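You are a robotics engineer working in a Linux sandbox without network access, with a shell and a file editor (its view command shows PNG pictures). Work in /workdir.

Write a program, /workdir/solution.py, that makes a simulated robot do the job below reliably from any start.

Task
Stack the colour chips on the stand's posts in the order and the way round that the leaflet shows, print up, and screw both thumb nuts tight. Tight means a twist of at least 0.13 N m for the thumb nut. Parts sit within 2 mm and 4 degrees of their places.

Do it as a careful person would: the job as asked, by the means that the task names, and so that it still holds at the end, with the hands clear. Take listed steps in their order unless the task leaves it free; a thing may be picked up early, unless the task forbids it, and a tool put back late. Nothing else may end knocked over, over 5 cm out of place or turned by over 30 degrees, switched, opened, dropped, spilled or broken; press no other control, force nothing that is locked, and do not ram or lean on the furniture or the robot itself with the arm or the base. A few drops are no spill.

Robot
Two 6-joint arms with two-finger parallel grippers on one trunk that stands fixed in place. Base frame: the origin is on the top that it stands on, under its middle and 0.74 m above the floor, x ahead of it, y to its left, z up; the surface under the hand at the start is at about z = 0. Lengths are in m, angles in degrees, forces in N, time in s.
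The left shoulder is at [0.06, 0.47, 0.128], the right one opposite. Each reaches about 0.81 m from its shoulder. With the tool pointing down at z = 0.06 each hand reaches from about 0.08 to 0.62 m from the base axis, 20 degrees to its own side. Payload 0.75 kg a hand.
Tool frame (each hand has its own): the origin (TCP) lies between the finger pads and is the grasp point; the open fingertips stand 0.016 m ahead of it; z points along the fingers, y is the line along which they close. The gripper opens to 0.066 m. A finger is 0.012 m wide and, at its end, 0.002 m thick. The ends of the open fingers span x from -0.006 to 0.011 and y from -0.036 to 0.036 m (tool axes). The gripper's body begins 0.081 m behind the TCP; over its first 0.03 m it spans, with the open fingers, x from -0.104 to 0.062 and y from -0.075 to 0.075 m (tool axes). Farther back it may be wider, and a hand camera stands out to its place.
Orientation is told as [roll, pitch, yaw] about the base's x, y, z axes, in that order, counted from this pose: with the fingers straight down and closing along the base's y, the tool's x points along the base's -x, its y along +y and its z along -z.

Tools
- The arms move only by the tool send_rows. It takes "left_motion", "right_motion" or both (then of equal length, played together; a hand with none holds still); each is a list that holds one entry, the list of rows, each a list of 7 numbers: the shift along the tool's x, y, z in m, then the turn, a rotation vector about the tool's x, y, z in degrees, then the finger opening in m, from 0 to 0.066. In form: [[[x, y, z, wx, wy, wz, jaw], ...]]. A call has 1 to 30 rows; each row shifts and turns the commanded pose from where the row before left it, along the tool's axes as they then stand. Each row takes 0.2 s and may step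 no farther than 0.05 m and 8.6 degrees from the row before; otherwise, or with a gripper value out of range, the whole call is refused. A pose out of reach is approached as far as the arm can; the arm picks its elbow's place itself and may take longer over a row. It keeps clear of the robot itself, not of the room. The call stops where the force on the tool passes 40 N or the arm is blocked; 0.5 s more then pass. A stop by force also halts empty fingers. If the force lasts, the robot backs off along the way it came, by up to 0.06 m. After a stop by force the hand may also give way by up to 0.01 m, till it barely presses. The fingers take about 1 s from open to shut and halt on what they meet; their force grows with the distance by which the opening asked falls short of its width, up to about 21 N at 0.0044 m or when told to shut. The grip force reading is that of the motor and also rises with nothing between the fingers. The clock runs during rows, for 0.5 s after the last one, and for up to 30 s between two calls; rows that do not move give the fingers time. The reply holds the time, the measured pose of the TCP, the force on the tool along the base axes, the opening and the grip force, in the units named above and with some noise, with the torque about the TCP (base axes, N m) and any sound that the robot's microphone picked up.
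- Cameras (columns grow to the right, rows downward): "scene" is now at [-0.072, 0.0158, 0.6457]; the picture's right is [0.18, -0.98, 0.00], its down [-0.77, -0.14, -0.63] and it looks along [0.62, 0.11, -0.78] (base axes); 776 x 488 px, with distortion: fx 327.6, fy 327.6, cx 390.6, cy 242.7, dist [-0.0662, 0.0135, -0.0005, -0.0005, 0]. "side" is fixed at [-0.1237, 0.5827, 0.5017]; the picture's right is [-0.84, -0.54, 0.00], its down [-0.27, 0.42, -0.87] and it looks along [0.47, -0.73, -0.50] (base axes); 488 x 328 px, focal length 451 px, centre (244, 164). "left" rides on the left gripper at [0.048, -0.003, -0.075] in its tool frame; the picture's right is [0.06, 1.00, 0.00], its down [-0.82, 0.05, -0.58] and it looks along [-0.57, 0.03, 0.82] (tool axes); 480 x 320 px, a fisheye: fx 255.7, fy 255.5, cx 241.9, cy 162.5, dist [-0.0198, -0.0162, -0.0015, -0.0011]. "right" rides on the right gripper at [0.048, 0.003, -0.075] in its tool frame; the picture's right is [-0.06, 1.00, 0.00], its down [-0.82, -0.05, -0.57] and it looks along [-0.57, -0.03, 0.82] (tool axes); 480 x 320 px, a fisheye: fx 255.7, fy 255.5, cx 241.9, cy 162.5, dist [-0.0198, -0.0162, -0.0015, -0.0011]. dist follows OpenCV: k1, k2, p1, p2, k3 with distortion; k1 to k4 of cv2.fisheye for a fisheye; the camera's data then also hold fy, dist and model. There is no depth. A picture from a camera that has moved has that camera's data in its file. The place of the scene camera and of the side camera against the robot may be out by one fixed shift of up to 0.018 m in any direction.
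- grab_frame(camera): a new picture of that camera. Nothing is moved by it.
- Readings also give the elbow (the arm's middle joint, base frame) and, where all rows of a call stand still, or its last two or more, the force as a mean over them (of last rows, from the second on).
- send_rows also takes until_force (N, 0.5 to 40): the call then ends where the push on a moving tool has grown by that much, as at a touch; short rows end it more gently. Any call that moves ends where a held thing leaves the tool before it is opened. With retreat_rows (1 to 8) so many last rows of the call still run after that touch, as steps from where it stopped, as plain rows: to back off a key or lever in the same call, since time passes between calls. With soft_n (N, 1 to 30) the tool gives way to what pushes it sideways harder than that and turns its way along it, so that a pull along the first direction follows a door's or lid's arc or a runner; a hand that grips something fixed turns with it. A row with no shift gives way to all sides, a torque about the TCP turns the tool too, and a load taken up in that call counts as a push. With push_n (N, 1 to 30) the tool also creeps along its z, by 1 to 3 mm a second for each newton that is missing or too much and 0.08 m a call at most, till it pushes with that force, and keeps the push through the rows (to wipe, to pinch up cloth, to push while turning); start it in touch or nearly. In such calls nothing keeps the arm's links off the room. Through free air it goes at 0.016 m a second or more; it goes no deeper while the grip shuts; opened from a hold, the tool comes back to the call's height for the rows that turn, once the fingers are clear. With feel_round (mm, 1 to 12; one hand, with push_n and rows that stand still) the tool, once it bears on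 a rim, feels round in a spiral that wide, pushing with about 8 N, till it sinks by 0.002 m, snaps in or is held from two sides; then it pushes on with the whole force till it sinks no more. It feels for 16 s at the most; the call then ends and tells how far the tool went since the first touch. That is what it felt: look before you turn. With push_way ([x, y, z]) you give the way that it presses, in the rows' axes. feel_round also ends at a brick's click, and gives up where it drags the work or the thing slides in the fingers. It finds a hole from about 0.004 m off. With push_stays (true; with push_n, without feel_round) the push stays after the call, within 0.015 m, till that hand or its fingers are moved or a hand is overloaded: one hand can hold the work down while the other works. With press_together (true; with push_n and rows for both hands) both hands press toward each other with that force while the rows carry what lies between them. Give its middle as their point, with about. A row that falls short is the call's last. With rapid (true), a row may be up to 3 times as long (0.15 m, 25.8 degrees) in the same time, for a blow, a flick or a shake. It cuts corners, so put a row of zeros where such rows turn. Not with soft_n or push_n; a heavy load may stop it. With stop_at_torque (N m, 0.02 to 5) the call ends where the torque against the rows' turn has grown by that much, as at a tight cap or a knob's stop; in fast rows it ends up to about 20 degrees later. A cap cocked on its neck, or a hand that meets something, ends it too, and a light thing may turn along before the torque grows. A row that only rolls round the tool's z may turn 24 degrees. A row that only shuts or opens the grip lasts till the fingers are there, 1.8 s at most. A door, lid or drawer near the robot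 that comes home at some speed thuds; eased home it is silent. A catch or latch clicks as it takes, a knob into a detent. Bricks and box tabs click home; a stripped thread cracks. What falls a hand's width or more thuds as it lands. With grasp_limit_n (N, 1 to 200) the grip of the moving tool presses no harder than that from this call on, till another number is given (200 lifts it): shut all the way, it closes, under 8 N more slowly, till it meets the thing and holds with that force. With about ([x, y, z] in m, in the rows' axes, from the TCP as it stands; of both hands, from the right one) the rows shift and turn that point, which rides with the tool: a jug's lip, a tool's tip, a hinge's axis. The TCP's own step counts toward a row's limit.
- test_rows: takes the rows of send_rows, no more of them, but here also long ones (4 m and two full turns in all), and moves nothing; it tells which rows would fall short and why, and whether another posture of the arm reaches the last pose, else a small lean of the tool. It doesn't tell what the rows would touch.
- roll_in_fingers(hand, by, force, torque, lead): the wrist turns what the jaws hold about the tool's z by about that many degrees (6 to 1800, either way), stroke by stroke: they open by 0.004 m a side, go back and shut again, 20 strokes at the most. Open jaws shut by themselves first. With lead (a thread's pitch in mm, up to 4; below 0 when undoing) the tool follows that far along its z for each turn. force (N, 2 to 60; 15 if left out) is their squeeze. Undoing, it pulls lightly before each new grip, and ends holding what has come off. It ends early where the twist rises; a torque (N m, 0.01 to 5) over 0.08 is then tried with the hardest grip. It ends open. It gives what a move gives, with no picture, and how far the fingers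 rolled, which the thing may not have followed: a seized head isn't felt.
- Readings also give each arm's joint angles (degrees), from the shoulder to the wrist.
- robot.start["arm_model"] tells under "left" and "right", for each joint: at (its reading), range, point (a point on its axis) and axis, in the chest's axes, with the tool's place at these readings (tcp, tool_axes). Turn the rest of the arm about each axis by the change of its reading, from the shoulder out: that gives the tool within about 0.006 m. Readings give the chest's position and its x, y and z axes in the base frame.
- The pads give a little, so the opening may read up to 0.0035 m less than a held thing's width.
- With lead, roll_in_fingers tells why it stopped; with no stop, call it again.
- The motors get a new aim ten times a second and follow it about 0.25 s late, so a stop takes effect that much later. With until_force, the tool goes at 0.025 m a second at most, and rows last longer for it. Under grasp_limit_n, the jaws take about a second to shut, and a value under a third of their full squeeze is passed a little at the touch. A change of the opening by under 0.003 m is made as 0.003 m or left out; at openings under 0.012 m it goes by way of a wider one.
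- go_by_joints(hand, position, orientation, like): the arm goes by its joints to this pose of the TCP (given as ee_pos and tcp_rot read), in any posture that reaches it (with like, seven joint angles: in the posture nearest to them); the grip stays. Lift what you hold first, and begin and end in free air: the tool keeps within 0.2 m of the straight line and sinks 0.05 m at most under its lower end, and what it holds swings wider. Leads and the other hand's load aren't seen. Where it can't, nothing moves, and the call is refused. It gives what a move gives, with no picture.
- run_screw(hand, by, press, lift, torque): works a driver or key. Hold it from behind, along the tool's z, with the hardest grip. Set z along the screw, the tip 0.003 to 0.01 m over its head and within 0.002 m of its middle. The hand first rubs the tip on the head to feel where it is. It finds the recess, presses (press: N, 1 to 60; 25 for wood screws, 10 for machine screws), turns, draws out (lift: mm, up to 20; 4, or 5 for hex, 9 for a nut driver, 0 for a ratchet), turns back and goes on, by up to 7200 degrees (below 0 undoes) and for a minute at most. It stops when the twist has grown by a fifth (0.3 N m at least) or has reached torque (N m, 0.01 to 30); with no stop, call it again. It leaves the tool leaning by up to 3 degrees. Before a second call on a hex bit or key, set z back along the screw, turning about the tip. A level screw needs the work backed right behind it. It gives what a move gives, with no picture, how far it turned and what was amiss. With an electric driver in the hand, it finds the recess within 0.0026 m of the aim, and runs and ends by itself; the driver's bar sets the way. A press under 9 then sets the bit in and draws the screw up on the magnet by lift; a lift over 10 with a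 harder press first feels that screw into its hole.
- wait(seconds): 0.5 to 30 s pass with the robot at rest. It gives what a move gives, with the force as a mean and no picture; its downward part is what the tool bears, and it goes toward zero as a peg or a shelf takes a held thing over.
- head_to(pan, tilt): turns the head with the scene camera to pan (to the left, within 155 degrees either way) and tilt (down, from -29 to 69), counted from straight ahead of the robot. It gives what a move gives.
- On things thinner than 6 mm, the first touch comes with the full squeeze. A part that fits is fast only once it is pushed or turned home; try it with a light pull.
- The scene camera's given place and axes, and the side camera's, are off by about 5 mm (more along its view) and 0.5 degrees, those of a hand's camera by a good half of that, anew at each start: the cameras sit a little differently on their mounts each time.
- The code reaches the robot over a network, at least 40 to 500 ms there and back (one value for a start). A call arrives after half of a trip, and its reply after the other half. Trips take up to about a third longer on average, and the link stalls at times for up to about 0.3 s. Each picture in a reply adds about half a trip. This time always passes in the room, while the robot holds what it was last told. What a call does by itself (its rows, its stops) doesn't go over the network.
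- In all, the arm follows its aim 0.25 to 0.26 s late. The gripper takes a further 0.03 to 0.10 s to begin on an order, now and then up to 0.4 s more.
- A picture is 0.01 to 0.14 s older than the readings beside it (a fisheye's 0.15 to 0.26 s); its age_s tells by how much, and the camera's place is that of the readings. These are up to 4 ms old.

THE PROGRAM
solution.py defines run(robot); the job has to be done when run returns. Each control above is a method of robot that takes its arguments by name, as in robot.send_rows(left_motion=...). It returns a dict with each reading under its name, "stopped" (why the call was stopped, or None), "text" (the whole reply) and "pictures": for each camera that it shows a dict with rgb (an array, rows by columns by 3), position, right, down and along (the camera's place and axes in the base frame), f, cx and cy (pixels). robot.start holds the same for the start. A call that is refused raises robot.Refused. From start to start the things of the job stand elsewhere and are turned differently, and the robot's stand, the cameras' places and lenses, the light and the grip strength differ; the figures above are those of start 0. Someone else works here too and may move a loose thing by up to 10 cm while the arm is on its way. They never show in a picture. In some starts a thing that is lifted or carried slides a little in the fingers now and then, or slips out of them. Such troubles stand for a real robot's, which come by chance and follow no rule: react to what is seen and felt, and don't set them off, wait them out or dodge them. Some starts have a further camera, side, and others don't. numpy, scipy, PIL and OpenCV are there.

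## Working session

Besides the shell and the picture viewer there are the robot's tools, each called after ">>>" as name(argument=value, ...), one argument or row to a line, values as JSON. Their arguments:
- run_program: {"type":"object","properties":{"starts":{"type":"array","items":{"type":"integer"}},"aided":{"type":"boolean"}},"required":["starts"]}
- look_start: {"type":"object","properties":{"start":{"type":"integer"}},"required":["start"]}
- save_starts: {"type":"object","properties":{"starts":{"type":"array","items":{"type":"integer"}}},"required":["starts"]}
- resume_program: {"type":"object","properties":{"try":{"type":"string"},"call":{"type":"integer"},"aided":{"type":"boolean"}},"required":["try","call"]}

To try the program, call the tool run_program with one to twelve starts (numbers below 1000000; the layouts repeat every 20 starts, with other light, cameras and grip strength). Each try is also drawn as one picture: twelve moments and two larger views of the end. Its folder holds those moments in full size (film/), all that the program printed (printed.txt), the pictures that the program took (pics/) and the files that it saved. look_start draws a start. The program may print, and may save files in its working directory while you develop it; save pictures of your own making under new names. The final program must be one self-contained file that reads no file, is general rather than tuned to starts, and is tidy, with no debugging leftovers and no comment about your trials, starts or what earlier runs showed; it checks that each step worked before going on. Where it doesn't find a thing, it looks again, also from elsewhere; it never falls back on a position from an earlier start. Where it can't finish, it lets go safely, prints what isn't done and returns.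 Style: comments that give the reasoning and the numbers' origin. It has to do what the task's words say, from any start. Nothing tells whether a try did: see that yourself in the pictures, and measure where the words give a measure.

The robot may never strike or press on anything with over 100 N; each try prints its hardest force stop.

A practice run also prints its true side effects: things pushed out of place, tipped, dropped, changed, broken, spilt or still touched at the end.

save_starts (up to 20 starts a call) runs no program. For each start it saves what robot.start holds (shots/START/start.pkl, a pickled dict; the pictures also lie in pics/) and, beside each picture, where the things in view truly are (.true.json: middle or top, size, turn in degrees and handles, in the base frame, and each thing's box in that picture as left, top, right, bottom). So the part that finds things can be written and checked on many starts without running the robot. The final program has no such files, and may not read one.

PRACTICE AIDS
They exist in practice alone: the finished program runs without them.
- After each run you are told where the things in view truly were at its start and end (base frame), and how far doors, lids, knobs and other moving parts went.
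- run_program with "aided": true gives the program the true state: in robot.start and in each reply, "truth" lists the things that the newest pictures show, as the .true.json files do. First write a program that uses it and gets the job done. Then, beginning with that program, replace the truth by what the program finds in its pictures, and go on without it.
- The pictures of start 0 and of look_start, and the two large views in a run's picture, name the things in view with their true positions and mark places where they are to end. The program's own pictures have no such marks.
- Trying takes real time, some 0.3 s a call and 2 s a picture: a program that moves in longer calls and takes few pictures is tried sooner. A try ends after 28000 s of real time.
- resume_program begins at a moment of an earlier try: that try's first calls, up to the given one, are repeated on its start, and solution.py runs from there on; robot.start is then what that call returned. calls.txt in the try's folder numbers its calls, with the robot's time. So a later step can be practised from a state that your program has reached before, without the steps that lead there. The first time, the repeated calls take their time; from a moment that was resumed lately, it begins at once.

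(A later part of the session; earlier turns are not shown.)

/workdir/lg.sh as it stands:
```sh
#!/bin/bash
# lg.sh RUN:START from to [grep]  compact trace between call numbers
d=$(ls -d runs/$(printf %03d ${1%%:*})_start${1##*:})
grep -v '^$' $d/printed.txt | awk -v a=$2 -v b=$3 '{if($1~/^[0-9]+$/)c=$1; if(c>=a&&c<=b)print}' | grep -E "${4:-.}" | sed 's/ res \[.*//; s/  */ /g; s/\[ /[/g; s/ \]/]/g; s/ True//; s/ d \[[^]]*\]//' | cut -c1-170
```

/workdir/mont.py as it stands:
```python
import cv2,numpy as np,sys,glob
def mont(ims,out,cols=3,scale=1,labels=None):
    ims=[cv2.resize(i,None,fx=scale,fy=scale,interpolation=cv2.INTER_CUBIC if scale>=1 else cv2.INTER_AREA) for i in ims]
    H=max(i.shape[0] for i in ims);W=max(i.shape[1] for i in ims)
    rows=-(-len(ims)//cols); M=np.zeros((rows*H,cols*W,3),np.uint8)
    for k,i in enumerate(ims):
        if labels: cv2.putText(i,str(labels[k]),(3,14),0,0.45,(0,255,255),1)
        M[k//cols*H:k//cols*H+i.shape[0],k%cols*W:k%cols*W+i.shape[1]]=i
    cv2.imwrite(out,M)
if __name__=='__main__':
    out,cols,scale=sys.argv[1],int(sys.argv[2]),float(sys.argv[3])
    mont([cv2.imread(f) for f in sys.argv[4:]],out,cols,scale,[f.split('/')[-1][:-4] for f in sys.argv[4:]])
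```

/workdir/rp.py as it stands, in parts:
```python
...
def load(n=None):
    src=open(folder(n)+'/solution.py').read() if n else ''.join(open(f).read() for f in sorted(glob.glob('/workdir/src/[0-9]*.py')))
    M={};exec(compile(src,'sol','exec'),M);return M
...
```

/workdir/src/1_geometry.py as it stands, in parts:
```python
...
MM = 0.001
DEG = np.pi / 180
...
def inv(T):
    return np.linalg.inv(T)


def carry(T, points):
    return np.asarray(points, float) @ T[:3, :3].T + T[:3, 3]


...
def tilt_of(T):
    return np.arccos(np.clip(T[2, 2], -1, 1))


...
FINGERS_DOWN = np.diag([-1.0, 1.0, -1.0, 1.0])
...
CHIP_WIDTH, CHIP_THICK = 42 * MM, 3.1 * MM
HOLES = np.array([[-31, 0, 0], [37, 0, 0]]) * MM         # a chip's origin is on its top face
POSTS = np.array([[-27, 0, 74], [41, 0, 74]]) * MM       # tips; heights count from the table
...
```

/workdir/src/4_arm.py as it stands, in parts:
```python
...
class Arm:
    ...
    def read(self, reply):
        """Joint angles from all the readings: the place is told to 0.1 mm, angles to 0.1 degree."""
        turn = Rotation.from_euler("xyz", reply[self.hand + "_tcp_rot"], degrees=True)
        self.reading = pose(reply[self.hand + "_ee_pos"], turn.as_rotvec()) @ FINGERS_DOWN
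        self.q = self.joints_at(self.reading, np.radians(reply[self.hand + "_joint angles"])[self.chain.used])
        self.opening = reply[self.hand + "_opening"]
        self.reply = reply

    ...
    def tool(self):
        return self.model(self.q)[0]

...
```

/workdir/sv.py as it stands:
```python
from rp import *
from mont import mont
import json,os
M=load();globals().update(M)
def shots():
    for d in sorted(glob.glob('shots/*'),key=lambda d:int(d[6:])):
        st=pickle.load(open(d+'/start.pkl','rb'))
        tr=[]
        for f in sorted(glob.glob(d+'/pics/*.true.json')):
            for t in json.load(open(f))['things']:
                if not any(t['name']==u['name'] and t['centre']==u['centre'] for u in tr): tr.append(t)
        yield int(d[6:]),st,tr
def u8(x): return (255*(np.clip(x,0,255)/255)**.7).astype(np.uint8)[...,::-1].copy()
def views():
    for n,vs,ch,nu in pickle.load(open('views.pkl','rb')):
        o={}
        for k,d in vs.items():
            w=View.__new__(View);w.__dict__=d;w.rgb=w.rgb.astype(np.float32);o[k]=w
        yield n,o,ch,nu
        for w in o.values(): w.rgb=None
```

>>> run_program(
  starts=[21,43,65,88,110,131,153,174,196,219,224,238],
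)

```text
start 21: the program ran to its end; ended at 285 s after 144 calls; force stops 0; side effects: none; picture: runs/015_start21/film.png
truly, at the start (base frame, m): black chip middle [0.408, 0.131, 0.018], turned -90.0 degrees; brown chip middle [0.28, -0.167, 0.018], turned -90.0 degrees; red chip middle [0.408, -0.315, 0.018], turned -90.0 degrees; orange chip middle [0.28, 0.057, 0.018], turned -90.0 degrees; yellow chip middle [0.28, -0.315, 0.018], turned -90.0 degrees; green chip middle [0.408, 0.205, 0.018], turned -90.0 degrees; teal chip middle [0.28, 0.131, 0.018], turned -90.0 degrees; blue chip middle [0.408, -0.167, 0.018], turned -90.0 degrees; purple chip middle [0.28, -0.241, 0.018], turned -90.0 degrees; pink chip middle [0.28, 0.205, 0.018], turned -90.0 degrees; cover chip middle [0.408, 0.057, 0.018], turned -90.0 degrees; thumb nut middle [0.097, -0.093, 0.007], turned -140.0 degrees; thumb nut middle [0.141, -0.163, 0.007], turned -13.0 degrees; chip stand middle [0.332, -0.055, 0.041], turned -90.0 degrees; kit board middle [0.345, -0.055, 0.008], turned -90.0 degrees; colour chip leaflet middle [0.618, -0.081, 0.133], turned -89.0 degrees
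truly, at the end (base frame, m): black chip middle [0.336, -0.055, 0.032], turned -89.0 degrees; brown chip middle [0.337, -0.054, 0.035], turned -90.0 degrees; red chip middle [0.336, -0.055, 0.038], turned -90.0 degrees; orange chip middle [0.336, -0.054, 0.041], turned -90.0 degrees; yellow chip middle [0.335, -0.055, 0.044], turned -90.0 degrees; green chip middle [0.282, 0.056, 0.018], turned -90.0 degrees; teal chip middle [0.28, 0.131, 0.018], turned -90.0 degrees; blue chip middle [0.408, -0.167, 0.018], turned -90.0 degrees; purple chip middle [0.28, -0.241, 0.018], turned -90.0 degrees; pink chip middle [0.28, 0.205, 0.018], turned -90.0 degrees; cover chip middle [0.408, 0.057, 0.018], turned -90.0 degrees; thumb nut middle [0.097, -0.093, 0.007], turned -140.0 degrees; thumb nut middle [0.141, -0.163, 0.007], turned -13.0 degrees; teal t-shirt middle [0.447, 0.468, 0.044], its own corners (two of the hem, then the upper outer ends) [[0.353, 0.46, 0.004], [0.457, 0.487, 0.002], [0.366, 0.339, 0.012], [0.378, 0.528, 0.001]], the middle of its top edge [0.557, 0.436, 0.004], 12% lying open; chip stand middle [0.332, -0.055, 0.041], turned -90.0 degrees

start 43: the program ran to its end; ended at 954 s after 532 calls; force stops 0; side effects: none; picture: runs/015_start43/film.png
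truly, at the start (base frame, m): black chip middle [0.408, 0.131, 0.018], turned -90.0 degrees; brown chip middle [0.28, -0.167, 0.018], turned -90.0 degrees; red chip middle [0.408, -0.315, 0.018], turned -90.0 degrees; orange chip middle [0.28, 0.057, 0.018], turned -90.0 degrees; yellow chip middle [0.28, -0.315, 0.018], turned -90.0 degrees; green chip middle [0.408, 0.205, 0.018], turned -90.0 degrees; teal chip middle [0.28, 0.131, 0.018], turned -90.0 degrees; blue chip middle [0.408, -0.167, 0.018], turned -90.0 degrees; purple chip middle [0.28, -0.241, 0.018], turned -90.0 degrees; pink chip middle [0.28, 0.205, 0.018], turned -90.0 degrees; cover chip middle [0.408, 0.057, 0.018], turned -90.0 degrees; thumb nut middle [0.144, -0.054, 0.007], turned -68.0 degrees; thumb nut middle [0.14, -0.109, 0.007], turned -94.0 degrees; chip stand middle [0.332, -0.055, 0.041], turned -90.0 degrees; kit board middle [0.345, -0.055, 0.008], turned -90.0 degrees; colour chip leaflet middle [0.618, -0.034, 0.133], turned -90.0 degrees
truly, at the end (base frame, m): black chip middle [0.342, -0.066, 0.032], turned -104.0 degrees; brown chip middle [0.342, -0.066, 0.035], turned -104.0 degrees; red chip middle [0.343, -0.066, 0.038], turned -104.0 degrees; orange chip middle [0.343, -0.066, 0.041], turned -104.0 degrees; yellow chip middle [0.343, -0.066, 0.044], turned -104.0 degrees; green chip middle [0.343, -0.066, 0.047], turned -104.0 degrees; teal chip middle [0.343, -0.066, 0.051], turned -104.0 degrees; blue chip middle [0.343, -0.066, 0.054], turned -104.0 degrees; purple chip middle [0.343, -0.066, 0.057], turned -104.0 degrees; pink chip middle [0.343, -0.066, 0.06], turned -104.0 degrees; cover chip middle [0.343, -0.066, 0.063], turned -104.0 degrees; thumb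 nut middle [0.379, -0.075, 0.072], turned -92.0 degrees; thumb nut middle [0.313, -0.059, 0.072], turned -140.0 degrees; teal t-shirt middle [0.447, 0.468, 0.044], its own corners (two of the hem, then the upper outer ends) [[0.353, 0.459, 0.004], [0.457, 0.487, 0.002], [0.366, 0.339, 0.012], [0.378, 0.527, 0.001]], the middle of its top edge [0.557, 0.435, 0.004], 12% lying open; chip stand middle [0.339, -0.065, 0.041], turned -104.0 degrees

start 65: the program ran to its end; ended at 1210 s after 597 calls; force stops 0; side effects: none; picture: runs/015_start65/film.png
truly, at the start (base frame, m): black chip middle [0.408, 0.031, 0.018], turned -90.0 degrees; brown chip middle [0.28, -0.267, 0.018], turned -90.0 degrees; red chip middle [0.408, -0.415, 0.018], turned -90.0 degrees; orange chip middle [0.28, -0.043, 0.018], turned -90.0 degrees; yellow chip middle [0.28, -0.415, 0.018], turned -90.0 degrees; green chip middle [0.408, 0.105, 0.018], turned -90.0 degrees; teal chip middle [0.28, 0.031, 0.018], turned -90.0 degrees; blue chip middle [0.408, -0.267, 0.018], turned -90.0 degrees; purple chip middle [0.28, -0.341, 0.018], turned -90.0 degrees; pink chip middle [0.28, 0.105, 0.018], turned -90.0 degrees; cover chip middle [0.408, -0.043, 0.018], turned -90.0 degrees; thumb nut middle [0.108, -0.272, 0.007], turned -32.0 degrees; thumb nut middle [0.133, -0.106, 0.007], turned 28.0 degrees; chip stand middle [0.332, -0.155, 0.041], turned -90.0 degrees; kit board middle [0.345, -0.155, 0.008], turned -90.0 degrees; colour chip leaflet middle [0.611, -0.148, 0.133], turned -91.0 degrees
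truly, at the end (base frame, m): black chip middle [0.341, -0.171, 0.032], turned -107.0 degrees; brown chip middle [0.341, -0.171, 0.035], turned -107.0 degrees; red chip middle [0.34, -0.171, 0.038], turned -107.0 degrees; orange chip middle [0.342, -0.171, 0.041], turned -107.0 degrees; yellow chip middle [0.34, -0.171, 0.044], turned -107.0 degrees; green chip middle [0.34, -0.171, 0.047], turned -107.0 degrees; teal chip middle [0.341, -0.171, 0.051], turned -107.0 degrees; blue chip middle [0.34, -0.171, 0.054], turned -106.0 degrees; purple chip middle [0.34, -0.17, 0.057], turned -106.0 degrees; pink chip middle [0.34, -0.171, 0.06], turned -107.0 degrees; cover chip middle [0.34, -0.17, 0.063], turned -106.0 degrees; thumb nut middle [0.311, -0.162, 0.072], turned -47.0 degrees; thumb nut middle [0.376, -0.181, 0.072], turned 2.0 degrees; teal t-shirt middle [0.447, 0.368, 0.044], its own corners (two of the hem, then the upper outer ends) [[0.353, 0.36, 0.004], [0.457, 0.387, 0.002], [0.366, 0.239, 0.012], [0.378, 0.428, 0.001]], the middle of its top edge [0.557, 0.336, 0.004], 12% lying open; chip stand middle [0.337, -0.17, 0.041], turned -106.0 degrees; kit board middle [0.345, -0.154, 0.008], turned -90.0 degrees

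start 88: the program ran to its end; ended at 1048 s after 552 calls; force stops 1, the hardest at 40 N; side effects: none; picture: runs/015_start88/film.png
truly, at the start (base frame, m): black chip middle [0.408, 0.131, 0.018], turned -90.0 degrees; brown chip middle [0.28, -0.167, 0.018], turned -90.0 degrees; red chip middle [0.408, -0.315, 0.018], turned -90.0 degrees; orange chip middle [0.28, 0.057, 0.018], turned -90.0 degrees; yellow chip middle [0.28, -0.315, 0.018], turned -90.0 degrees; green chip middle [0.408, 0.205, 0.018], turned -90.0 degrees; teal chip middle [0.28, 0.131, 0.018], turned -90.0 degrees; blue chip middle [0.408, -0.167, 0.018], turned -90.0 degrees; purple chip middle [0.28, -0.241, 0.018], turned -90.0 degrees; pink chip middle [0.28, 0.205, 0.018], turned -90.0 degrees; cover chip middle [0.408, 0.057, 0.018], turned -90.0 degrees; thumb nut middle [0.112, -0.021, 0.007], turned 48.0 degrees; thumb nut middle [0.146, -0.11, 0.007], turned -44.0 degrees; chip stand middle [0.332, -0.055, 0.041], turned -90.0 degrees; kit board middle [0.345, -0.055, 0.008], turned -90.0 degrees; colour chip leaflet middle [0.607, -0.021, 0.133], turned -89.0 degrees
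truly, at the end (base frame, m): black chip middle [0.341, -0.063, 0.032], turned -97.0 degrees; brown chip middle [0.34, -0.063, 0.035], turned -97.0 degrees; red chip middle [0.341, -0.063, 0.038], turned -97.0 degrees; orange chip middle [0.341, -0.063, 0.041], turned -97.0 degrees; yellow chip middle [0.34, -0.063, 0.044], turned -97.0 degrees; green chip middle [0.34, -0.063, 0.047], turned -97.0 degrees; teal chip middle [0.34, -0.064, 0.051], turned -98.0 degrees; blue chip middle [0.34, -0.064, 0.054], turned -96.0 degrees; purple chip middle [0.341, -0.064, 0.057], turned -97.0 degrees; pink chip middle [0.341, -0.064, 0.06], turned -97.0 degrees; cover chip middle [0.34, -0.064, 0.063], turned -97.0 degrees; thumb nut middle [0.377, -0.068, 0.072], turned 26.0 degrees; thumb nut middle [0.309, -0.06, 0.072], turned -61.0 degrees; teal t-shirt middle [0.447, 0.468, 0.044], its own corners (two of the hem, then the upper outer ends) [[0.353, 0.46, 0.004], [0.457, 0.487, 0.002], [0.366, 0.339, 0.012], [0.378, 0.528, 0.001]], the middle of its top edge [0.557, 0.436, 0.004], 12% lying open; chip stand middle [0.336, -0.063, 0.041], turned -97.0 degrees

start 110: the program ran to its end; ended at 1172 s after 568 calls; force stops 0; side effects: none; picture: runs/015_start110/film.png
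truly, at the start (base frame, m): black chip middle [0.408, 0.081, 0.018], turned -90.0 degrees; brown chip middle [0.28, -0.217, 0.018], turned -90.0 degrees; red chip middle [0.408, -0.365, 0.018], turned -90.0 degrees; orange chip middle [0.28, 0.007, 0.018], turned -90.0 degrees; yellow chip middle [0.28, -0.365, 0.018], turned -90.0 degrees; green chip middle [0.408, 0.155, 0.018], turned -90.0 degrees; teal chip middle [0.28, 0.081, 0.018], turned -90.0 degrees; blue chip middle [0.408, -0.217, 0.018], turned -90.0 degrees; purple chip middle [0.28, -0.291, 0.018], turned -90.0 degrees; pink chip middle [0.28, 0.155, 0.018], turned -90.0 degrees; cover chip middle [0.408, 0.007, 0.018], turned -90.0 degrees; thumb nut middle [0.152, -0.073, 0.007], turned -115.0 degrees; thumb nut middle [0.127, -0.173, 0.007], turned 63.0 degrees; chip stand middle [0.332, -0.105, 0.041], turned -90.0 degrees; kit board middle [0.345, -0.105, 0.008], turned -90.0 degrees; colour chip leaflet middle [0.614, 0.013, 0.133], turned -89.0 degrees
truly, at the end (base frame, m): black chip middle [0.343, -0.122, 0.032], turned -101.0 degrees; brown chip middle [0.344, -0.122, 0.035], turned -101.0 degrees; red chip middle [0.344, -0.122, 0.038], turned -101.0 degrees; orange chip middle [0.343, -0.122, 0.041], turned -101.0 degrees; yellow chip middle [0.343, -0.122, 0.044], turned -101.0 degrees; green chip middle [0.344, -0.122, 0.047], turned -101.0 degrees; teal chip middle [0.344, -0.122, 0.051], turned -101.0 degrees; blue chip middle [0.343, -0.122, 0.054], turned -101.0 degrees; purple chip middle [0.344, -0.123, 0.057], turned -101.0 degrees; pink chip middle [0.343, -0.123, 0.06], turned -101.0 degrees; cover chip middle [0.344, -0.122, 0.063], turned -101.0 degrees; thumb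 nut middle [0.38, -0.129, 0.072], turned -130.0 degrees; thumb nut middle [0.313, -0.116, 0.072], turned 55.0 degrees; teal t-shirt middle [0.447, 0.418, 0.044], its own corners (two of the hem, then the upper outer ends) [[0.353, 0.41, 0.004], [0.457, 0.437, 0.002], [0.366, 0.289, 0.012], [0.378, 0.478, 0.001]], the middle of its top edge [0.557, 0.386, 0.004], 12% lying open; chip stand middle [0.34, -0.121, 0.041], turned -101.0 degrees; kit board middle [0.346, -0.104, 0.008], turned -90.0 degrees

start 131: the program ran to its end; ended at 1075 s after 495 calls; force stops 0; side effects: none; picture: runs/015_start131/film.png
truly, at the start (base frame, m): black chip middle [0.408, 0.031, 0.018], turned -90.0 degrees; brown chip middle [0.28, -0.267, 0.018], turned -90.0 degrees; red chip middle [0.408, -0.415, 0.018], turned -90.0 degrees; orange chip middle [0.28, -0.043, 0.018], turned -90.0 degrees; yellow chip middle [0.28, -0.415, 0.018], turned -90.0 degrees; green chip middle [0.408, 0.105, 0.018], turned -90.0 degrees; teal chip middle [0.28, 0.031, 0.018], turned -90.0 degrees; blue chip middle [0.408, -0.267, 0.018], turned -90.0 degrees; purple chip middle [0.28, -0.341, 0.018], turned -90.0 degrees; pink chip middle [0.28, 0.105, 0.018], turned -90.0 degrees; cover chip middle [0.408, -0.043, 0.018], turned -90.0 degrees; thumb nut middle [0.159, -0.198, 0.007], turned 160.0 degrees; thumb nut middle [0.092, -0.21, 0.007], turned 21.0 degrees; chip stand middle [0.332, -0.155, 0.041], turned -90.0 degrees; kit board middle [0.345, -0.155, 0.008], turned -90.0 degrees; colour chip leaflet middle [0.614, -0.156, 0.133], turned -91.0 degrees
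truly, at the end (base frame, m): black chip middle [0.337, -0.155, 0.032], turned -92.0 degrees; brown chip middle [0.336, -0.156, 0.035], turned -93.0 degrees; red chip middle [0.337, -0.155, 0.038], turned -93.0 degrees; orange chip middle [0.337, -0.156, 0.041], turned -93.0 degrees; yellow chip middle [0.337, -0.155, 0.044], turned -93.0 degrees; green chip middle [0.336, -0.156, 0.047], turned -93.0 degrees; teal chip middle [0.336, -0.155, 0.051], turned -93.0 degrees; blue chip middle [0.337, -0.156, 0.054], turned -93.0 degrees; purple chip middle [0.336, -0.156, 0.057], turned -93.0 degrees; pink chip middle [0.337, -0.156, 0.06], turned -93.0 degrees; cover chip middle [0.337, -0.156, 0.063], turned -93.0 degrees; thumb nut middle [0.374, -0.157, 0.072], turned 151.0 degrees; thumb nut middle [0.306, -0.154, 0.072], turned 8.0 degrees; teal t-shirt middle [0.447, 0.368, 0.044], its own corners (two of the hem, then the upper outer ends) [[0.353, 0.36, 0.004], [0.457, 0.387, 0.002], [0.366, 0.239, 0.012], [0.378, 0.428, 0.001]], the middle of its top edge [0.557, 0.336, 0.004], 12% lying open; chip stand middle [0.333, -0.155, 0.041], turned -93.0 degrees; kit board middle [0.345, -0.154, 0.008], turned -90.0 degrees

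start 153: the program ran to its end; ended at 328 s after 172 calls; force stops 0; side effects: none; picture: runs/015_start153/film.png
truly, at the start (base frame, m): black chip middle [0.408, 0.131, 0.018], turned -90.0 degrees; brown chip middle [0.28, -0.167, 0.018], turned -90.0 degrees; red chip middle [0.408, -0.315, 0.018], turned -90.0 degrees; orange chip middle [0.28, 0.057, 0.018], turned -90.0 degrees; yellow chip middle [0.28, -0.315, 0.018], turned -90.0 degrees; green chip middle [0.408, 0.205, 0.018], turned -90.0 degrees; teal chip middle [0.28, 0.131, 0.018], turned -90.0 degrees; blue chip middle [0.408, -0.167, 0.018], turned -90.0 degrees; purple chip middle [0.28, -0.241, 0.018], turned -90.0 degrees; pink chip middle [0.28, 0.205, 0.018], turned -90.0 degrees; cover chip middle [0.408, 0.057, 0.018], turned -90.0 degrees; thumb nut middle [0.139, -0.067, 0.007], turned -119.0 degrees; thumb nut middle [0.158, -0.148, 0.007], turned 148.0 degrees; chip stand middle [0.332, -0.055, 0.041], turned -90.0 degrees; kit board middle [0.345, -0.055, 0.008], turned -90.0 degrees; teal t-shirt middle [0.447, 0.468, 0.044], its own corners (two of the hem, then the upper outer ends) [[0.353, 0.46, 0.004], [0.457, 0.487, 0.002], [0.366, 0.339, 0.012], [0.378, 0.528, 0.001]], the middle of its top edge [0.557, 0.436, 0.004], 12% lying open
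truly, at the end (base frame, m): black chip middle [0.337, -0.055, 0.032], turned -89.0 degrees; brown chip middle [0.336, -0.055, 0.035], turned -89.0 degrees; red chip middle [0.336, -0.055, 0.038], turned -90.0 degrees; orange chip middle [0.337, -0.056, 0.041], turned -90.0 degrees; yellow chip middle [0.337, -0.056, 0.044], turned -90.0 degrees; green chip middle [0.336, -0.055, 0.047], turned -90.0 degrees; teal chip middle [0.282, 0.058, 0.018], turned -89.0 degrees; blue chip middle [0.408, -0.167, 0.018], turned -90.0 degrees; purple chip middle [0.28, -0.241, 0.018], turned -90.0 degrees; pink chip middle [0.28, 0.205, 0.018], turned -90.0 degrees; cover chip middle [0.408, 0.057, 0.018], turned -90.0 degrees; thumb nut middle [0.139, -0.067, 0.007], turned -119.0 degrees; thumb nut middle [0.158, -0.148, 0.007], turned 148.0 degrees; teal t-shirt middle [0.447, 0.468, 0.044], its own corners (two of the hem, then the upper outer ends) [[0.353, 0.46, 0.004], [0.457, 0.487, 0.002], [0.366, 0.339, 0.012], [0.378, 0.528, 0.001]], the middle of its top edge [0.557, 0.436, 0.004], 12% lying open; chip stand middle [0.332, -0.055, 0.041], turned -90.0 degrees

start 174: the program ran to its end; ended at 938 s after 484 calls; force stops 0; side effects: none; picture: runs/015_start174/film.png
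truly, at the start (base frame, m): black chip middle [0.408, 0.031, 0.018], turned -90.0 degrees; brown chip middle [0.28, -0.267, 0.018], turned -90.0 degrees; red chip middle [0.408, -0.415, 0.018], turned -90.0 degrees; orange chip middle [0.28, -0.043, 0.018], turned -90.0 degrees; yellow chip middle [0.28, -0.415, 0.018], turned -90.0 degrees; green chip middle [0.408, 0.105, 0.018], turned -90.0 degrees; teal chip middle [0.28, 0.031, 0.018], turned -90.0 degrees; blue chip middle [0.408, -0.267, 0.018], turned -90.0 degrees; purple chip middle [0.28, -0.341, 0.018], turned -90.0 degrees; pink chip middle [0.28, 0.105, 0.018], turned -90.0 degrees; cover chip middle [0.408, -0.043, 0.018], turned -90.0 degrees; thumb nut middle [0.122, -0.165, 0.007], turned 72.0 degrees; thumb nut middle [0.157, -0.091, 0.007], turned 82.0 degrees; chip stand middle [0.332, -0.155, 0.041], turned -90.0 degrees; kit board middle [0.345, -0.155, 0.008], turned -90.0 degrees; colour chip leaflet middle [0.602, -0.176, 0.133], turned -90.0 degrees
truly, at the end (base frame, m): black chip middle [0.341, -0.173, 0.032], turned -105.0 degrees; brown chip middle [0.341, -0.173, 0.035], turned -105.0 degrees; red chip middle [0.34, -0.172, 0.038], turned -105.0 degrees; orange chip middle [0.341, -0.172, 0.041], turned -105.0 degrees; yellow chip middle [0.341, -0.173, 0.044], turned -105.0 degrees; green chip middle [0.341, -0.172, 0.047], turned -105.0 degrees; teal chip middle [0.34, -0.173, 0.051], turned -105.0 degrees; blue chip middle [0.34, -0.173, 0.054], turned -105.0 degrees; purple chip middle [0.34, -0.173, 0.057], turned -105.0 degrees; pink chip middle [0.341, -0.172, 0.06], turned -105.0 degrees; cover chip middle [0.34, -0.173, 0.063], turned -105.0 degrees; thumb nut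 middle [0.311, -0.165, 0.072], turned 52.0 degrees; thumb nut middle [0.376, -0.182, 0.072], turned 61.0 degrees; teal t-shirt middle [0.447, 0.368, 0.044], its own corners (two of the hem, then the upper outer ends) [[0.353, 0.36, 0.004], [0.457, 0.387, 0.002], [0.366, 0.239, 0.012], [0.378, 0.428, 0.001]], the middle of its top edge [0.557, 0.336, 0.004], 12% lying open; chip stand middle [0.337, -0.171, 0.041], turned -105.0 degrees; kit board middle [0.345, -0.154, 0.008], turned -90.0 degrees

start 196: the program ran to its end; ended at 119 s after 57 calls; force stops 0; side effects: none; picture: runs/015_start196/film.png
truly, at the start (base frame, m): black chip middle [0.408, 0.131, 0.018], turned -90.0 degrees; brown chip middle [0.28, -0.167, 0.018], turned -90.0 degrees; red chip middle [0.408, -0.315, 0.018], turned -90.0 degrees; orange chip middle [0.28, 0.057, 0.018], turned -90.0 degrees; yellow chip middle [0.28, -0.315, 0.018], turned -90.0 degrees; green chip middle [0.408, 0.205, 0.018], turned -90.0 degrees; teal chip middle [0.28, 0.131, 0.018], turned -90.0 degrees; blue chip middle [0.408, -0.167, 0.018], turned -90.0 degrees; purple chip middle [0.28, -0.241, 0.018], turned -90.0 degrees; pink chip middle [0.28, 0.205, 0.018], turned -90.0 degrees; cover chip middle [0.408, 0.057, 0.018], turned -90.0 degrees; thumb nut middle [0.111, -0.142, 0.007], turned -131.0 degrees; thumb nut middle [0.167, -0.04, 0.007], turned -46.0 degrees; chip stand middle [0.332, -0.055, 0.041], turned -90.0 degrees; kit board middle [0.345, -0.055, 0.008], turned -90.0 degrees; colour chip leaflet middle [0.604, -0.022, 0.133], turned -90.0 degrees
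truly, at the end (base frame, m): black chip middle [0.409, 0.13, 0.018], turned -91.0 degrees; brown chip middle [0.28, -0.167, 0.018], turned -90.0 degrees; red chip middle [0.408, -0.315, 0.018], turned -90.0 degrees; orange chip middle [0.28, 0.057, 0.018], turned -90.0 degrees; yellow chip middle [0.28, -0.315, 0.018], turned -90.0 degrees; green chip middle [0.408, 0.205, 0.018], turned -90.0 degrees; teal chip middle [0.28, 0.131, 0.018], turned -90.0 degrees; blue chip middle [0.408, -0.167, 0.018], turned -90.0 degrees; purple chip middle [0.28, -0.241, 0.018], turned -90.0 degrees; pink chip middle [0.28, 0.205, 0.018], turned -90.0 degrees; cover chip middle [0.408, 0.057, 0.018], turned -90.0 degrees; thumb nut middle [0.111, -0.142, 0.007], turned -131.0 degrees; thumb nut middle [0.167, -0.04, 0.007], turned -46.0 degrees; teal t-shirt middle [0.447, 0.468, 0.044], its own corners (two of the hem, then the upper outer ends) [[0.353, 0.459, 0.004], [0.457, 0.487, 0.002], [0.366, 0.339, 0.012], [0.378, 0.527, 0.001]], the middle of its top edge [0.557, 0.435, 0.004], 12% lying open; chip stand middle [0.332, -0.055, 0.041], turned -90.0 degrees; kit board middle [0.345, -0.055, 0.008], turned -90.0 degrees

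start 219: the program ran to its end; ended at 975 s after 512 calls; force stops 0; side effects: none; picture: runs/015_start219/film.png
truly, at the start (base frame, m): black chip middle [0.408, 0.031, 0.018], turned -90.0 degrees; brown chip middle [0.28, -0.267, 0.018], turned -90.0 degrees; red chip middle [0.408, -0.415, 0.018], turned -90.0 degrees; orange chip middle [0.28, -0.043, 0.018], turned -90.0 degrees; yellow chip middle [0.28, -0.415, 0.018], turned -90.0 degrees; green chip middle [0.408, 0.105, 0.018], turned -90.0 degrees; teal chip middle [0.28, 0.031, 0.018], turned -90.0 degrees; blue chip middle [0.408, -0.267, 0.018], turned -90.0 degrees; purple chip middle [0.28, -0.341, 0.018], turned -90.0 degrees; pink chip middle [0.28, 0.105, 0.018], turned -90.0 degrees; cover chip middle [0.408, -0.043, 0.018], turned -90.0 degrees; thumb nut middle [0.207, -0.216, 0.015], turned -109.0 degrees; thumb nut middle [0.148, -0.201, 0.007], turned 78.0 degrees; chip stand middle [0.332, -0.155, 0.041], turned -90.0 degrees; kit board middle [0.345, -0.155, 0.008], turned -90.0 degrees; teal t-shirt middle [0.447, 0.368, 0.044], its own corners (two of the hem, then the upper outer ends) [[0.353, 0.36, 0.004], [0.457, 0.387, 0.002], [0.366, 0.239, 0.012], [0.378, 0.428, 0.001]], the middle of its top edge [0.557, 0.336, 0.004], 12% lying open
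truly, at the end (base frame, m): black chip middle [0.339, -0.164, 0.032], turned -100.0 degrees; brown chip middle [0.339, -0.165, 0.035], turned -100.0 degrees; red chip middle [0.339, -0.165, 0.038], turned -100.0 degrees; orange chip middle [0.339, -0.165, 0.041], turned -100.0 degrees; yellow chip middle [0.339, -0.165, 0.044], turned -100.0 degrees; green chip middle [0.339, -0.165, 0.047], turned -100.0 degrees; teal chip middle [0.339, -0.165, 0.051], turned -100.0 degrees; blue chip middle [0.339, -0.165, 0.054], turned -99.0 degrees; purple chip middle [0.339, -0.164, 0.057], turned -99.0 degrees; pink chip middle [0.338, -0.164, 0.06], turned -100.0 degrees; cover chip middle [0.338, -0.164, 0.063], turned -100.0 degrees; thumb nut middle [0.375, -0.17, 0.072], turned -128.0 degrees; thumb nut middle [0.308, -0.159, 0.072], turned 55.0 degrees; teal t-shirt middle [0.447, 0.368, 0.044], its own corners (two of the hem, then the upper outer ends) [[0.353, 0.36, 0.004], [0.457, 0.387, 0.002], [0.366, 0.239, 0.012], [0.378, 0.428, 0.001]], the middle of its top edge [0.557, 0.336, 0.004], 12% lying open; chip stand middle [0.335, -0.164, 0.041], turned -100.0 degrees; kit board middle [0.345, -0.154, 0.008], turned -90.0 degrees

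start 224: the program ran to its end; ended at 1067 s after 516 calls; force stops 0; side effects: none; picture: runs/015_start224/film.png
truly, at the start (base frame, m): black chip middle [0.408, 0.131, 0.018], turned -90.0 degrees; brown chip middle [0.28, -0.167, 0.018], turned -90.0 degrees; red chip middle [0.408, -0.315, 0.018], turned -90.0 degrees; orange chip middle [0.28, 0.057, 0.018], turned -90.0 degrees; yellow chip middle [0.28, -0.315, 0.018], turned -90.0 degrees; green chip middle [0.408, 0.205, 0.018], turned -90.0 degrees; teal chip middle [0.28, 0.131, 0.018], turned -90.0 degrees; blue chip middle [0.408, -0.167, 0.018], turned -90.0 degrees; purple chip middle [0.28, -0.241, 0.018], turned -90.0 degrees; pink chip middle [0.28, 0.205, 0.018], turned -90.0 degrees; cover chip middle [0.408, 0.057, 0.018], turned -90.0 degrees; thumb nut middle [0.101, -0.1, 0.007], turned -142.0 degrees; thumb nut middle [0.195, -0.267, 0.01], turned -107.0 degrees; chip stand middle [0.332, -0.055, 0.041], turned -90.0 degrees; kit board middle [0.345, -0.055, 0.008], turned -90.0 degrees; colour chip leaflet middle [0.605, 0.007, 0.133], turned -88.0 degrees
truly, at the end (base frame, m): black chip middle [0.34, -0.057, 0.032], turned -100.0 degrees; brown chip middle [0.34, -0.058, 0.035], turned -100.0 degrees; red chip middle [0.34, -0.058, 0.038], turned -100.0 degrees; orange chip middle [0.341, -0.057, 0.041], turned -101.0 degrees; yellow chip middle [0.341, -0.058, 0.044], turned -101.0 degrees; green chip middle [0.34, -0.057, 0.047], turned -101.0 degrees; teal chip middle [0.341, -0.057, 0.051], turned -101.0 degrees; blue chip middle [0.34, -0.057, 0.054], turned -101.0 degrees; purple chip middle [0.341, -0.058, 0.057], turned -101.0 degrees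; pink chip middle [0.34, -0.058, 0.06], turned -101.0 degrees; cover chip middle [0.341, -0.058, 0.063], turned -101.0 degrees; thumb nut middle [0.377, -0.064, 0.072], turned -161.0 degrees; thumb nut middle [0.31, -0.052, 0.072], turned -142.0 degrees; teal t-shirt middle [0.447, 0.468, 0.044], its own corners (two of the hem, then the upper outer ends) [[0.353, 0.459, 0.004], [0.457, 0.487, 0.002], [0.366, 0.339, 0.012], [0.378, 0.527, 0.001]], the middle of its top edge [0.557, 0.435, 0.004], 12% lying open; chip stand middle [0.336, -0.057, 0.041], turned -100.0 degrees

start 238: the program ran to its end; ended at 1106 s after 540 calls; force stops 0; side effects: none; picture: runs/015_start238/film.png
truly, at the start (base frame, m): black chip middle [0.408, 0.131, 0.018], turned -90.0 degrees; brown chip middle [0.28, -0.167, 0.018], turned -90.0 degrees; red chip middle [0.408, -0.315, 0.018], turned -90.0 degrees; orange chip middle [0.28, 0.057, 0.018], turned -90.0 degrees; yellow chip middle [0.28, -0.315, 0.018], turned -90.0 degrees; green chip middle [0.408, 0.205, 0.018], turned -90.0 degrees; teal chip middle [0.28, 0.131, 0.018], turned -90.0 degrees; blue chip middle [0.408, -0.167, 0.018], turned -90.0 degrees; purple chip middle [0.28, -0.241, 0.018], turned -90.0 degrees; pink chip middle [0.28, 0.205, 0.018], turned -90.0 degrees; cover chip middle [0.408, 0.057, 0.018], turned -90.0 degrees; thumb nut middle [0.195, 0.005, 0.01], turned 27.0 degrees; thumb nut middle [0.138, -0.199, 0.007], turned 43.0 degrees; chip stand middle [0.332, -0.055, 0.041], turned -90.0 degrees; kit board middle [0.345, -0.055, 0.008], turned -90.0 degrees; teal t-shirt middle [0.447, 0.468, 0.044], its own corners (two of the hem, then the upper outer ends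) [[0.353, 0.46, 0.004], [0.457, 0.487, 0.002], [0.366, 0.339, 0.012], [0.378, 0.528, 0.001]], the middle of its top edge [0.557, 0.436, 0.004], 12% lying open
truly, at the end (base frame, m): black chip middle [0.341, -0.069, 0.032], turned -107.0 degrees; brown chip middle [0.342, -0.069, 0.035], turned -107.0 degrees; red chip middle [0.342, -0.069, 0.038], turned -107.0 degrees; orange chip middle [0.342, -0.068, 0.041], turned -107.0 degrees; yellow chip middle [0.342, -0.068, 0.044], turned -107.0 degrees; green chip middle [0.342, -0.069, 0.047], turned -108.0 degrees; teal chip middle [0.342, -0.069, 0.051], turned -108.0 degrees; blue chip middle [0.342, -0.068, 0.054], turned -108.0 degrees; purple chip middle [0.341, -0.069, 0.057], turned -107.0 degrees; pink chip middle [0.342, -0.069, 0.06], turned -108.0 degrees; cover chip middle [0.341, -0.069, 0.063], turned -108.0 degrees; thumb nut middle [0.377, -0.08, 0.072], turned 2.0 degrees; thumb nut middle [0.312, -0.059, 0.072], turned -83.0 degrees; teal t-shirt middle [0.447, 0.468, 0.044], its own corners (two of the hem, then the upper outer ends) [[0.353, 0.46, 0.004], [0.457, 0.487, 0.002], [0.366, 0.339, 0.012], [0.378, 0.528, 0.001]], the middle of its top edge [0.557, 0.436, 0.004], 12% lying open; chip stand middle [0.338, -0.067, 0.041], turned -107.0 degrees
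```

```bash
cd /workdir
for d in runs/015_*; do s=${d##*start}; echo == $s; ./lg.sh 15:$s 0 999 'Trying|Giving|While|Error|SOUND|END' | uniq -c | cut -c1-150; done
```

```text
== 110
      1 Trying again: the black is no longer where it was
      1 Trying again: the white chip didn't go over the posts
      1 Trying again: the stand is no longer where it was
      1  568 1172 END cpu 83
== 131
      1 Trying again: the black is no longer where it was
      1 Trying again: the pink chip didn't go over the posts
      1  495 1075 END cpu 66
== 153
      1 Trying again: the stand is no longer where it was
      1 Trying again: the teal chip didn't go over the posts
      3 Trying again: out of the left hand's reach
      1 Giving up: out of the left hand's reach
      1  172 328 END cpu 34
== 174
      1 Trying again: the black is no longer where it was
      1  484 938 END cpu 64
== 196
      1 Trying again: the black chip didn't go over the posts
      4 Trying again: out of the left hand's reach
      1 Giving up: out of the left hand's reach
      1  57 119 END cpu 17
== 21
      1 Trying again: the green chip didn't go over the posts
      4 Trying again: out of the left hand's reach
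      1 Giving up: out of the left hand's reach
      1  144 285 END cpu 29
== 219
      1 Trying again: the stand is no longer where it was
      1  512 975 END cpu 65
== 224
      1 Trying again: the black is no longer where it was
      1 Trying again: the orange chip didn't go over the posts
      1 Trying again: the right hand: stopped in row 14 (right hand): the torque grew by the amount asked; the commanded pose is now the measured one
      1  516 1067 END cpu 56
== 238
      1  540 1106 END cpu 53
== 43
      1 Trying again: the right hand: stopped in row 3 (right hand): the torque grew by the amount asked; the commanded pose is now the measured one
      1 Trying again: the right hand: stopped in row 11 (right hand): the torque grew by the amount asked; the commanded pose is now the measured one
      1 Trying again: the stand is no longer where it was
      1  532 954 END cpu 49
== 65
      3 Trying again: the orange is no longer where it was
      1 Trying again: the pink is no longer where it was
      1 Trying again: the right hand: stopped in row 4 (right hand): the torque grew by the amount asked; the commanded pose is now the measured one
      1 Trying again: the stand is no longer where it was
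      1  597 1210 END cpu 81
== 88
      1 Trying again: the stand is no longer where it was
      1 Trying again: the right hand: stopped in row 9 (right hand): the force on the tool passed its limit at 40 N (the readings are from after the s
      1 Trying again: the nut didn't go over the post
      1  552 1048 END cpu 56
```

```bash
cd /workdir; for s in 196 21 153 110 131 224; do echo == $s; ./lg.sh 15:$s 0 999 | grep -B5 -m1 "go over the posts" | cut -c1-140; done
```

```text
== 196
 34 74 miss 2.4
 36 79 look l 0.98 tool [-9.1 -1.4 93.6 -1.2 -22.9 1.2] stand [-12.8 0.5 -0.] 0.85 held [-2.1 1. -7.4 0.1 22.2 -1.] 0.67
 36 79 miss 0.7
 39 85 lower False 7.9 F [-3.7, 9.9, 12.0]
 40 85 look l 0.97 tool [-9. -2.3 87.6 -0.6 -23.2 0.8] stand [-12.8 0.5 -0.] 1.00 held [-2.4 1.1 -6.7 0.2 25. -1.2] 0.58
Trying again: the black chip didn't go over the posts
== 21
 121 241 look l 0.91 tool [-29.4 70.3 115.6 0.1 -19.5 -0.3] stand [-13.2 0.2 -0.] 0.81 held [12.8 0.3 -22.5 -1.5 26.2 0.4] 0.71
 123 247 look l 0.91 tool [-30. -1.5 106. 0.5 -26.6 -0.2] stand [-13.2 0.2 -0.] 1.00 held [13.1 0.3 -22.7 -1.1 25.7 0.4] 0.70
 123 247 miss 0.7
 126 252 lower False 4.8 F [-0.8, -1.6, 13.4]
 127 252 look l 0.90 tool [-29.6 -2.5 91.3 1.8 -27.1 -0.8] stand [-13.2 0.2 -0.] 1.00 held [13.1 0.4 -22.7 -1.1 26.2 0.3] 0.68
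Trying again: the green chip didn't go over the posts
== 153
 153 293 look l 0.96 tool [-26. 70.8 113.6 0.6 -19.5 0.6] stand [-11.7 0.1 -0.1] 0.79 held [13.4 -0.2 -13.2 -0.2 19.5 -1.] 0.73
 155 299 look l 0.96 tool [-24.3 -0.6 93.9 -0.4 -19.7 1.] stand [-11.7 0.1 -0.1] 1.00 held [13.3 -0.1 -13.1 -0.4 19.5 -1.] 0.78
 155 299 miss 0.2
 157 303 lower False 4.8 F [1.8, -7.7, 15.9]
 158 303 look l 0.98 tool [-24. -1.2 84.8 0.3 -20.1 0.5] stand [-11.7 0.1 -0.1] 1.00 held [13.3 -0.1 -13.1 -0.3 19.5 -0.9] 0.77
Trying again: the teal chip didn't go over the posts
== 110
 292 639 miss 3.5
 294 644 look r 0.97 tool [-9.5 1.8 97.3 0.6 -20.2 -0.] stand [-13.2 0.8 -0.] 1.00 held [-0.9 0.1 -7.8 0.3 19.6 -0.3] 0.65
 294 644 miss 1.0
 296 649 lower False 5.2 F [-5.1, -8.1, 13.2]
 297 649 look r 0.97 tool [-9.6 1.3 84.9 -0.8 -19.8 0.2] stand [-13.2 0.8 -0.] 1.00 held [-0.9 0. -7.6 0.6 19.4 -0.3] 0.65
Trying again: the white chip didn't go over the posts
== 131
 237 542 miss 1.1
 239 548 look r 0.98 tool [-3.8 1.3 94.8 0.2 -0.7 0.1] stand [-12.4 0.6 -0.] 1.00 held [-3.6 -0.1 -6.1 1. -0.1 -0.] 0.98
 239 548 miss 0.5
 241 553 lower False 4.8 F [-6.0, -6.8, 14.5]
 242 553 look r 0.98 tool [-3.4 1.4 83. -0.9 0. 0.1] stand [-12.4 0.7 -0.] 1.00 held [-3.5 -0.2 -6. 0.9 -0.1 -0.] 1.00
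Trying again: the pink chip didn't go over the posts
== 224
 101 218 miss 2.1
 103 224 look r 0.87 tool [-6.3 1.5 99.7 0.1 -13.2 -0.9] stand [-12.3 0.3 -0.1] 0.98 held [-2.9 -0.3 -8.5 1.7 12.4 0.2] 0.85
 103 224 miss 0.6
 105 229 lower False 5.7 F [-2.2, -2.5, 13.4]
 106 229 look r 0.87 tool [-6.7 0.8 86.5 -1.5 -12.4 -0.4] stand [-12.3 0.3 -0.1] 0.98 held [-2.9 -0.3 -8.4 1.3 12.4 0.3] 0.81
Trying again: the orange chip didn't go over the posts
```

```bash
cd /workdir && cat > t21.py <<'E'
from sv import *
import re
R=[]
for d in sorted(glob.glob('runs/%03d_*'%int(sys.argv[1]))):
    s=d.split('start')[1];D=pickle.load(open(d+'/log.pkl','rb'));X=D['extra']
    lines=[l for l in open(d+'/printed.txt').read().split('\n') if l]
    def holes(c):
        L=X[c];st=[T for n,T,m in L['things'] if n=='stand'][0];tool=L['T']@inv(L['mount'])
        return (carry(inv(st)@tool@L['held'][1],HOLES-(0,0,CHIP_THICK))-POSTS)/MM,st
    out=[]
    for i,l in enumerate(lines):
        if ' lower ' in l and 'look' in lines[i+1] and 'miss' in lines[i-1] and 'held' in lines[i+1]:
            c1,c0=int(lines[i+1].split()[0]),int(lines[i-1].split()[0])
            if X[c1]['held'][0]=='nut': continue
            h,st1=holes(c1);st0=holes(c0)[1];H=X[c0]['held'][1]
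            lean=round(tilt_of(FINGERS_DOWN@H)/DEG);ok='didn' not in lines[i+2]
            out.append((lean,ok,float(lines[i-1].split()[3]),*h[0],*h[1],*((st1-st0)[:2,3]/MM),float(lines[i+1].split()[-1])))
            if lean>5 or not ok: print(s,c0,X[c1]['held'][0],lines[i+1].split()[3],np.array(out[-1]).round(1))
    o=np.array([x for x in out if x[0]<5 and x[1]])
    if len(o): print(s,'n',len(o),'mean',o.mean(0)[[2,3,4,6,7,9,10,11]].round(2),'sd',o.std(0)[[3,4,6,7,9,10]].round(2))
E
python3 t21.py 15 | sed 's/  */ /g'; python3 show.py 15:21 1.3 123 127 15:153 158 15:110 297 15:131 242 15:224 106
```

```text
110 202 teal r [19. 1. 1. -0.6 -0.8 -4.5 -0.6 -0.3 -5. 0. 0. 0.8]
110 294 white r [20. 0. 1. 1.4 0.5 0.2 1.4 0.4 0.7 0. 0. 0.6]
110 303 white r [20. 1. 0.2 -0.2 0.4 -4.5 -0.2 0.4 -4.8 0. 0. 0.8]
110 n 8 mean [ 0.69 -0.07 -0.25 -0.08 -0.28 -0.36 -0.03 0.95] sd [0.43 0.3 0.43 0.33 0.41 0.1 ]
131 44 black r [20. 1. 1. -0.6 -0.6 -4. -0.6 0.1 -4.7 1. -0.1 0.8]
131 239 pink r [ 1. 0. 0.5 1.4 0.4 -0.1 1.4 0.6 -0. 0. 0.1 1. ]
131 n 10 mean [ 0.68 -0.06 -0.19 -0.06 -0.15 -0.11 0.07 0.96] sd [0.47 0.32 0.47 0.4 0.24 0.1 ]
153 34 black l [ 19. 1. 1. 1.8 0.3 -14.5 1.7 0.2 -18.6 -0. -0.1 0.6]
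153 91 orange r [12. 1. 0.5 -0.3 -0.4 -5.2 -0.3 -0.5 -5.6 -0. 0.2 1. ]
153 129 green l [20. 1. 1. -0.4 -0.1 -5.6 -0.4 -0.3 -5.9 0. 0. 0.8]
153 155 teal l [19. 0. 0.2 0.7 -1. -0.3 0.7 -1.3 0.4 0. 0. 0.8]
153 n 3 mean [ 0.53 0.2 0.16 0.2 -0.03 -0.07 0.1 0.94] sd [0.22 0.19 0.22 0.26 0.34 0.04]
174 44 black r [19. 1. 0.4 0.3 -0.3 -5.2 0.3 -0.4 -6.8 0.1 -0. 0.9]
174 n 10 mean [ 0.73 -0.32 -0.28 -0.32 -0.28 0. 0.08 0.96] sd [0.27 0.27 0.27 0.26 0. 0.06]
196 36 black l [22. 0. 0.7 0.1 -1.6 4.4 0. -2.1 2.2 0. 0. 0.6]
21 34 black l [19. 1. 1. 0.9 -0. -5.9 0.9 0.2 -6.3 -0.1 0. 0.7]
21 86 orange r [12. 1. 0.1 -0.8 -0.4 -4.1 -0.8 -0.5 -4.2 -0. 0.2 0.9]
21 123 green l [26. 0. 0.7 1.6 -1.8 -0.5 1.6 -2.2 0.5 0. 0. 0.7]
21 n 3 mean [ 0.57 0.05 0.03 0.05 0.11 -0.17 0. 0.95] sd [0.25 0.32 0.25 0.38 0.25 0.02]
219 35 black r [19. 1. 0.9 0.4 -0.4 -3.8 0.4 -0.4 -4.8 -0. 0. 0.8]
219 n 10 mean [ 0.75 -0.21 -0.32 -0.22 -0.33 -0.01 0.06 0.95] sd [0.46 0.2 0.47 0.32 0.25 0.09]
224 42 black l [21. 1. 0.9 -0.1 -0.4 -8.1 -0.1 0.2 -7.7 0. -0.3 0.7]
224 103 orange r [13. 0. 0.6 0.5 0.1 0.6 0.5 -0. 0.6 0. 0. 0.8]
224 112 orange r [12. 1. 0.2 0.2 0.2 -5.1 0.2 0. -5.3 0. 0. 0.8]
224 149 green l [19. 1. 0.2 -0.8 0.7 -5.5 -0.8 1.1 -5. 0. 0.2 0.6]
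224 166 teal l [20. 1. 0.5 -1.3 0.9 -8. -1.3 0.3 -8.3 -0. -0.3 0.7]
224 230 pink l [20. 1. 0.5 -0.9 0.6 -8.8 -0.9 0.6 -8.9 -0. -0.1 0.8]
224 248 white l [19. 1. 0.5 -0.6 0.7 -4.4 -0.6 0.5 -4.2 0. 0. 0.7]
224 n 5 mean [ 0.82 -0.51 -0.11 -0.51 -0.12 -0. 0.07 0.89] sd [0.39 0.38 0.39 0.41 0. 0.06]
238 32 black l [ 17. 1. 0.9 0.4 0.7 -11.1 0.4 0.9 -11.8 0. -0.1 0.6]
238 88 orange r [12. 1. 0.4 -0.1 0.2 -5.1 -0.1 0.1 -5.4 -0. 0.2 0.9]
238 127 green l [19. 1. 0.9 -0.7 -0.3 -8.8 -0.7 -0.2 -9.1 0. 0.1 0.8]
238 150 teal l [20. 1. 0.5 0.2 0.5 -9.4 0.2 0.3 -9.5 -0. -0.3 0.8]
238 210 pink l [20. 1. 1.1 -0.7 -0.1 -4. -0.7 -0.2 -4.2 -0. -0.1 0.9]
238 229 white l [20. 1. 0.8 -0. 0.2 -8.1 -0. 0.1 -7.9 -0. -0.2 0.8]
238 n 5 mean [ 0.76 0.02 -0.14 0.02 -0.22 -0.25 0.06 0.91] sd [0.41 0.34 0.41 0.29 0.26 0.1 ]
43 34 black l [18. 1. 1. 0.5 0. -7.9 0.5 -0.1 -8.4 0. -0. 0.8]
43 90 orange r [ 8. 1. 0.8 -0.5 -0.3 -8.3 -0.7 -0.1 -3.6 -0. 0.1 0.9]
43 132 green l [19. 1. 0.3 -1. 0.7 -9.5 -1. 0.9 -9.8 0. 0. 0.8]
43 151 teal l [ 20. 1. 0.9 -1.1 0.8 -10.5 -1.1 0.4 -10.6 -0. -0.4 0.8]
43 204 pink l [20. 1. 0.8 -0.4 -0.2 -8.2 -0.4 -0.3 -8.2 0. -0.1 0.8]
43 220 white l [18. 1. 0.4 -0.5 0.5 -4.2 -0.5 -0. -4.5 -0. -0.6 0.8]
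43 n 5 mean [ 0.68 0.07 -0. 0.07 -0.1 -0.23 0.05 0.92] sd [0.34 0.5 0.34 0.51 0.27 0.07]
65 34 black r [21. 1. 0.7 -0.3 -0.3 -4. -0.3 -0.3 -4.4 -0. 0.1 0.8]
65 n 10 mean [ 0.73 -0.41 -0.27 -0.41 -0.33 -0.08 0.08 0.93] sd [0.38 0.38 0.38 0.42 0.32 0.07]
88 32 black l [ 20. 1. 1. 0.3 0.8 -14.6 0.3 0.9 -15.4 -0.4 -0. 0.7]
88 94 orange r [12. 1. 0.4 -0.3 0.2 -3.7 -0.3 0.3 -3.9 -0. 0.2 1. ]
88 136 green l [19. 1. 0.7 -0.9 -0. -7.9 -0.9 0.2 -7.5 0. 0.1 0.8]
88 154 teal l [ 20. 1. 0.5 -0.1 -0.2 -14.2 -0.1 0.1 -14.2 -0. -0.1 0.7]
88 215 pink l [ 19. 1. 0.5 -1. -0.1 -11.1 -1. -0.4 -10.5 -0. -0.1 0.8]
88 240 white l [20. 1. 0.3 -1.6 0.7 -6.4 -1.6 0.7 -6.4 -0. -0.9 0.8]
88 n 5 mean [ 0.56 -0.01 -0.3 -0.01 -0.3 -0.23 0.03 0.95] sd [0.32 0.31 0.32 0.4 0.29 0.05]
```

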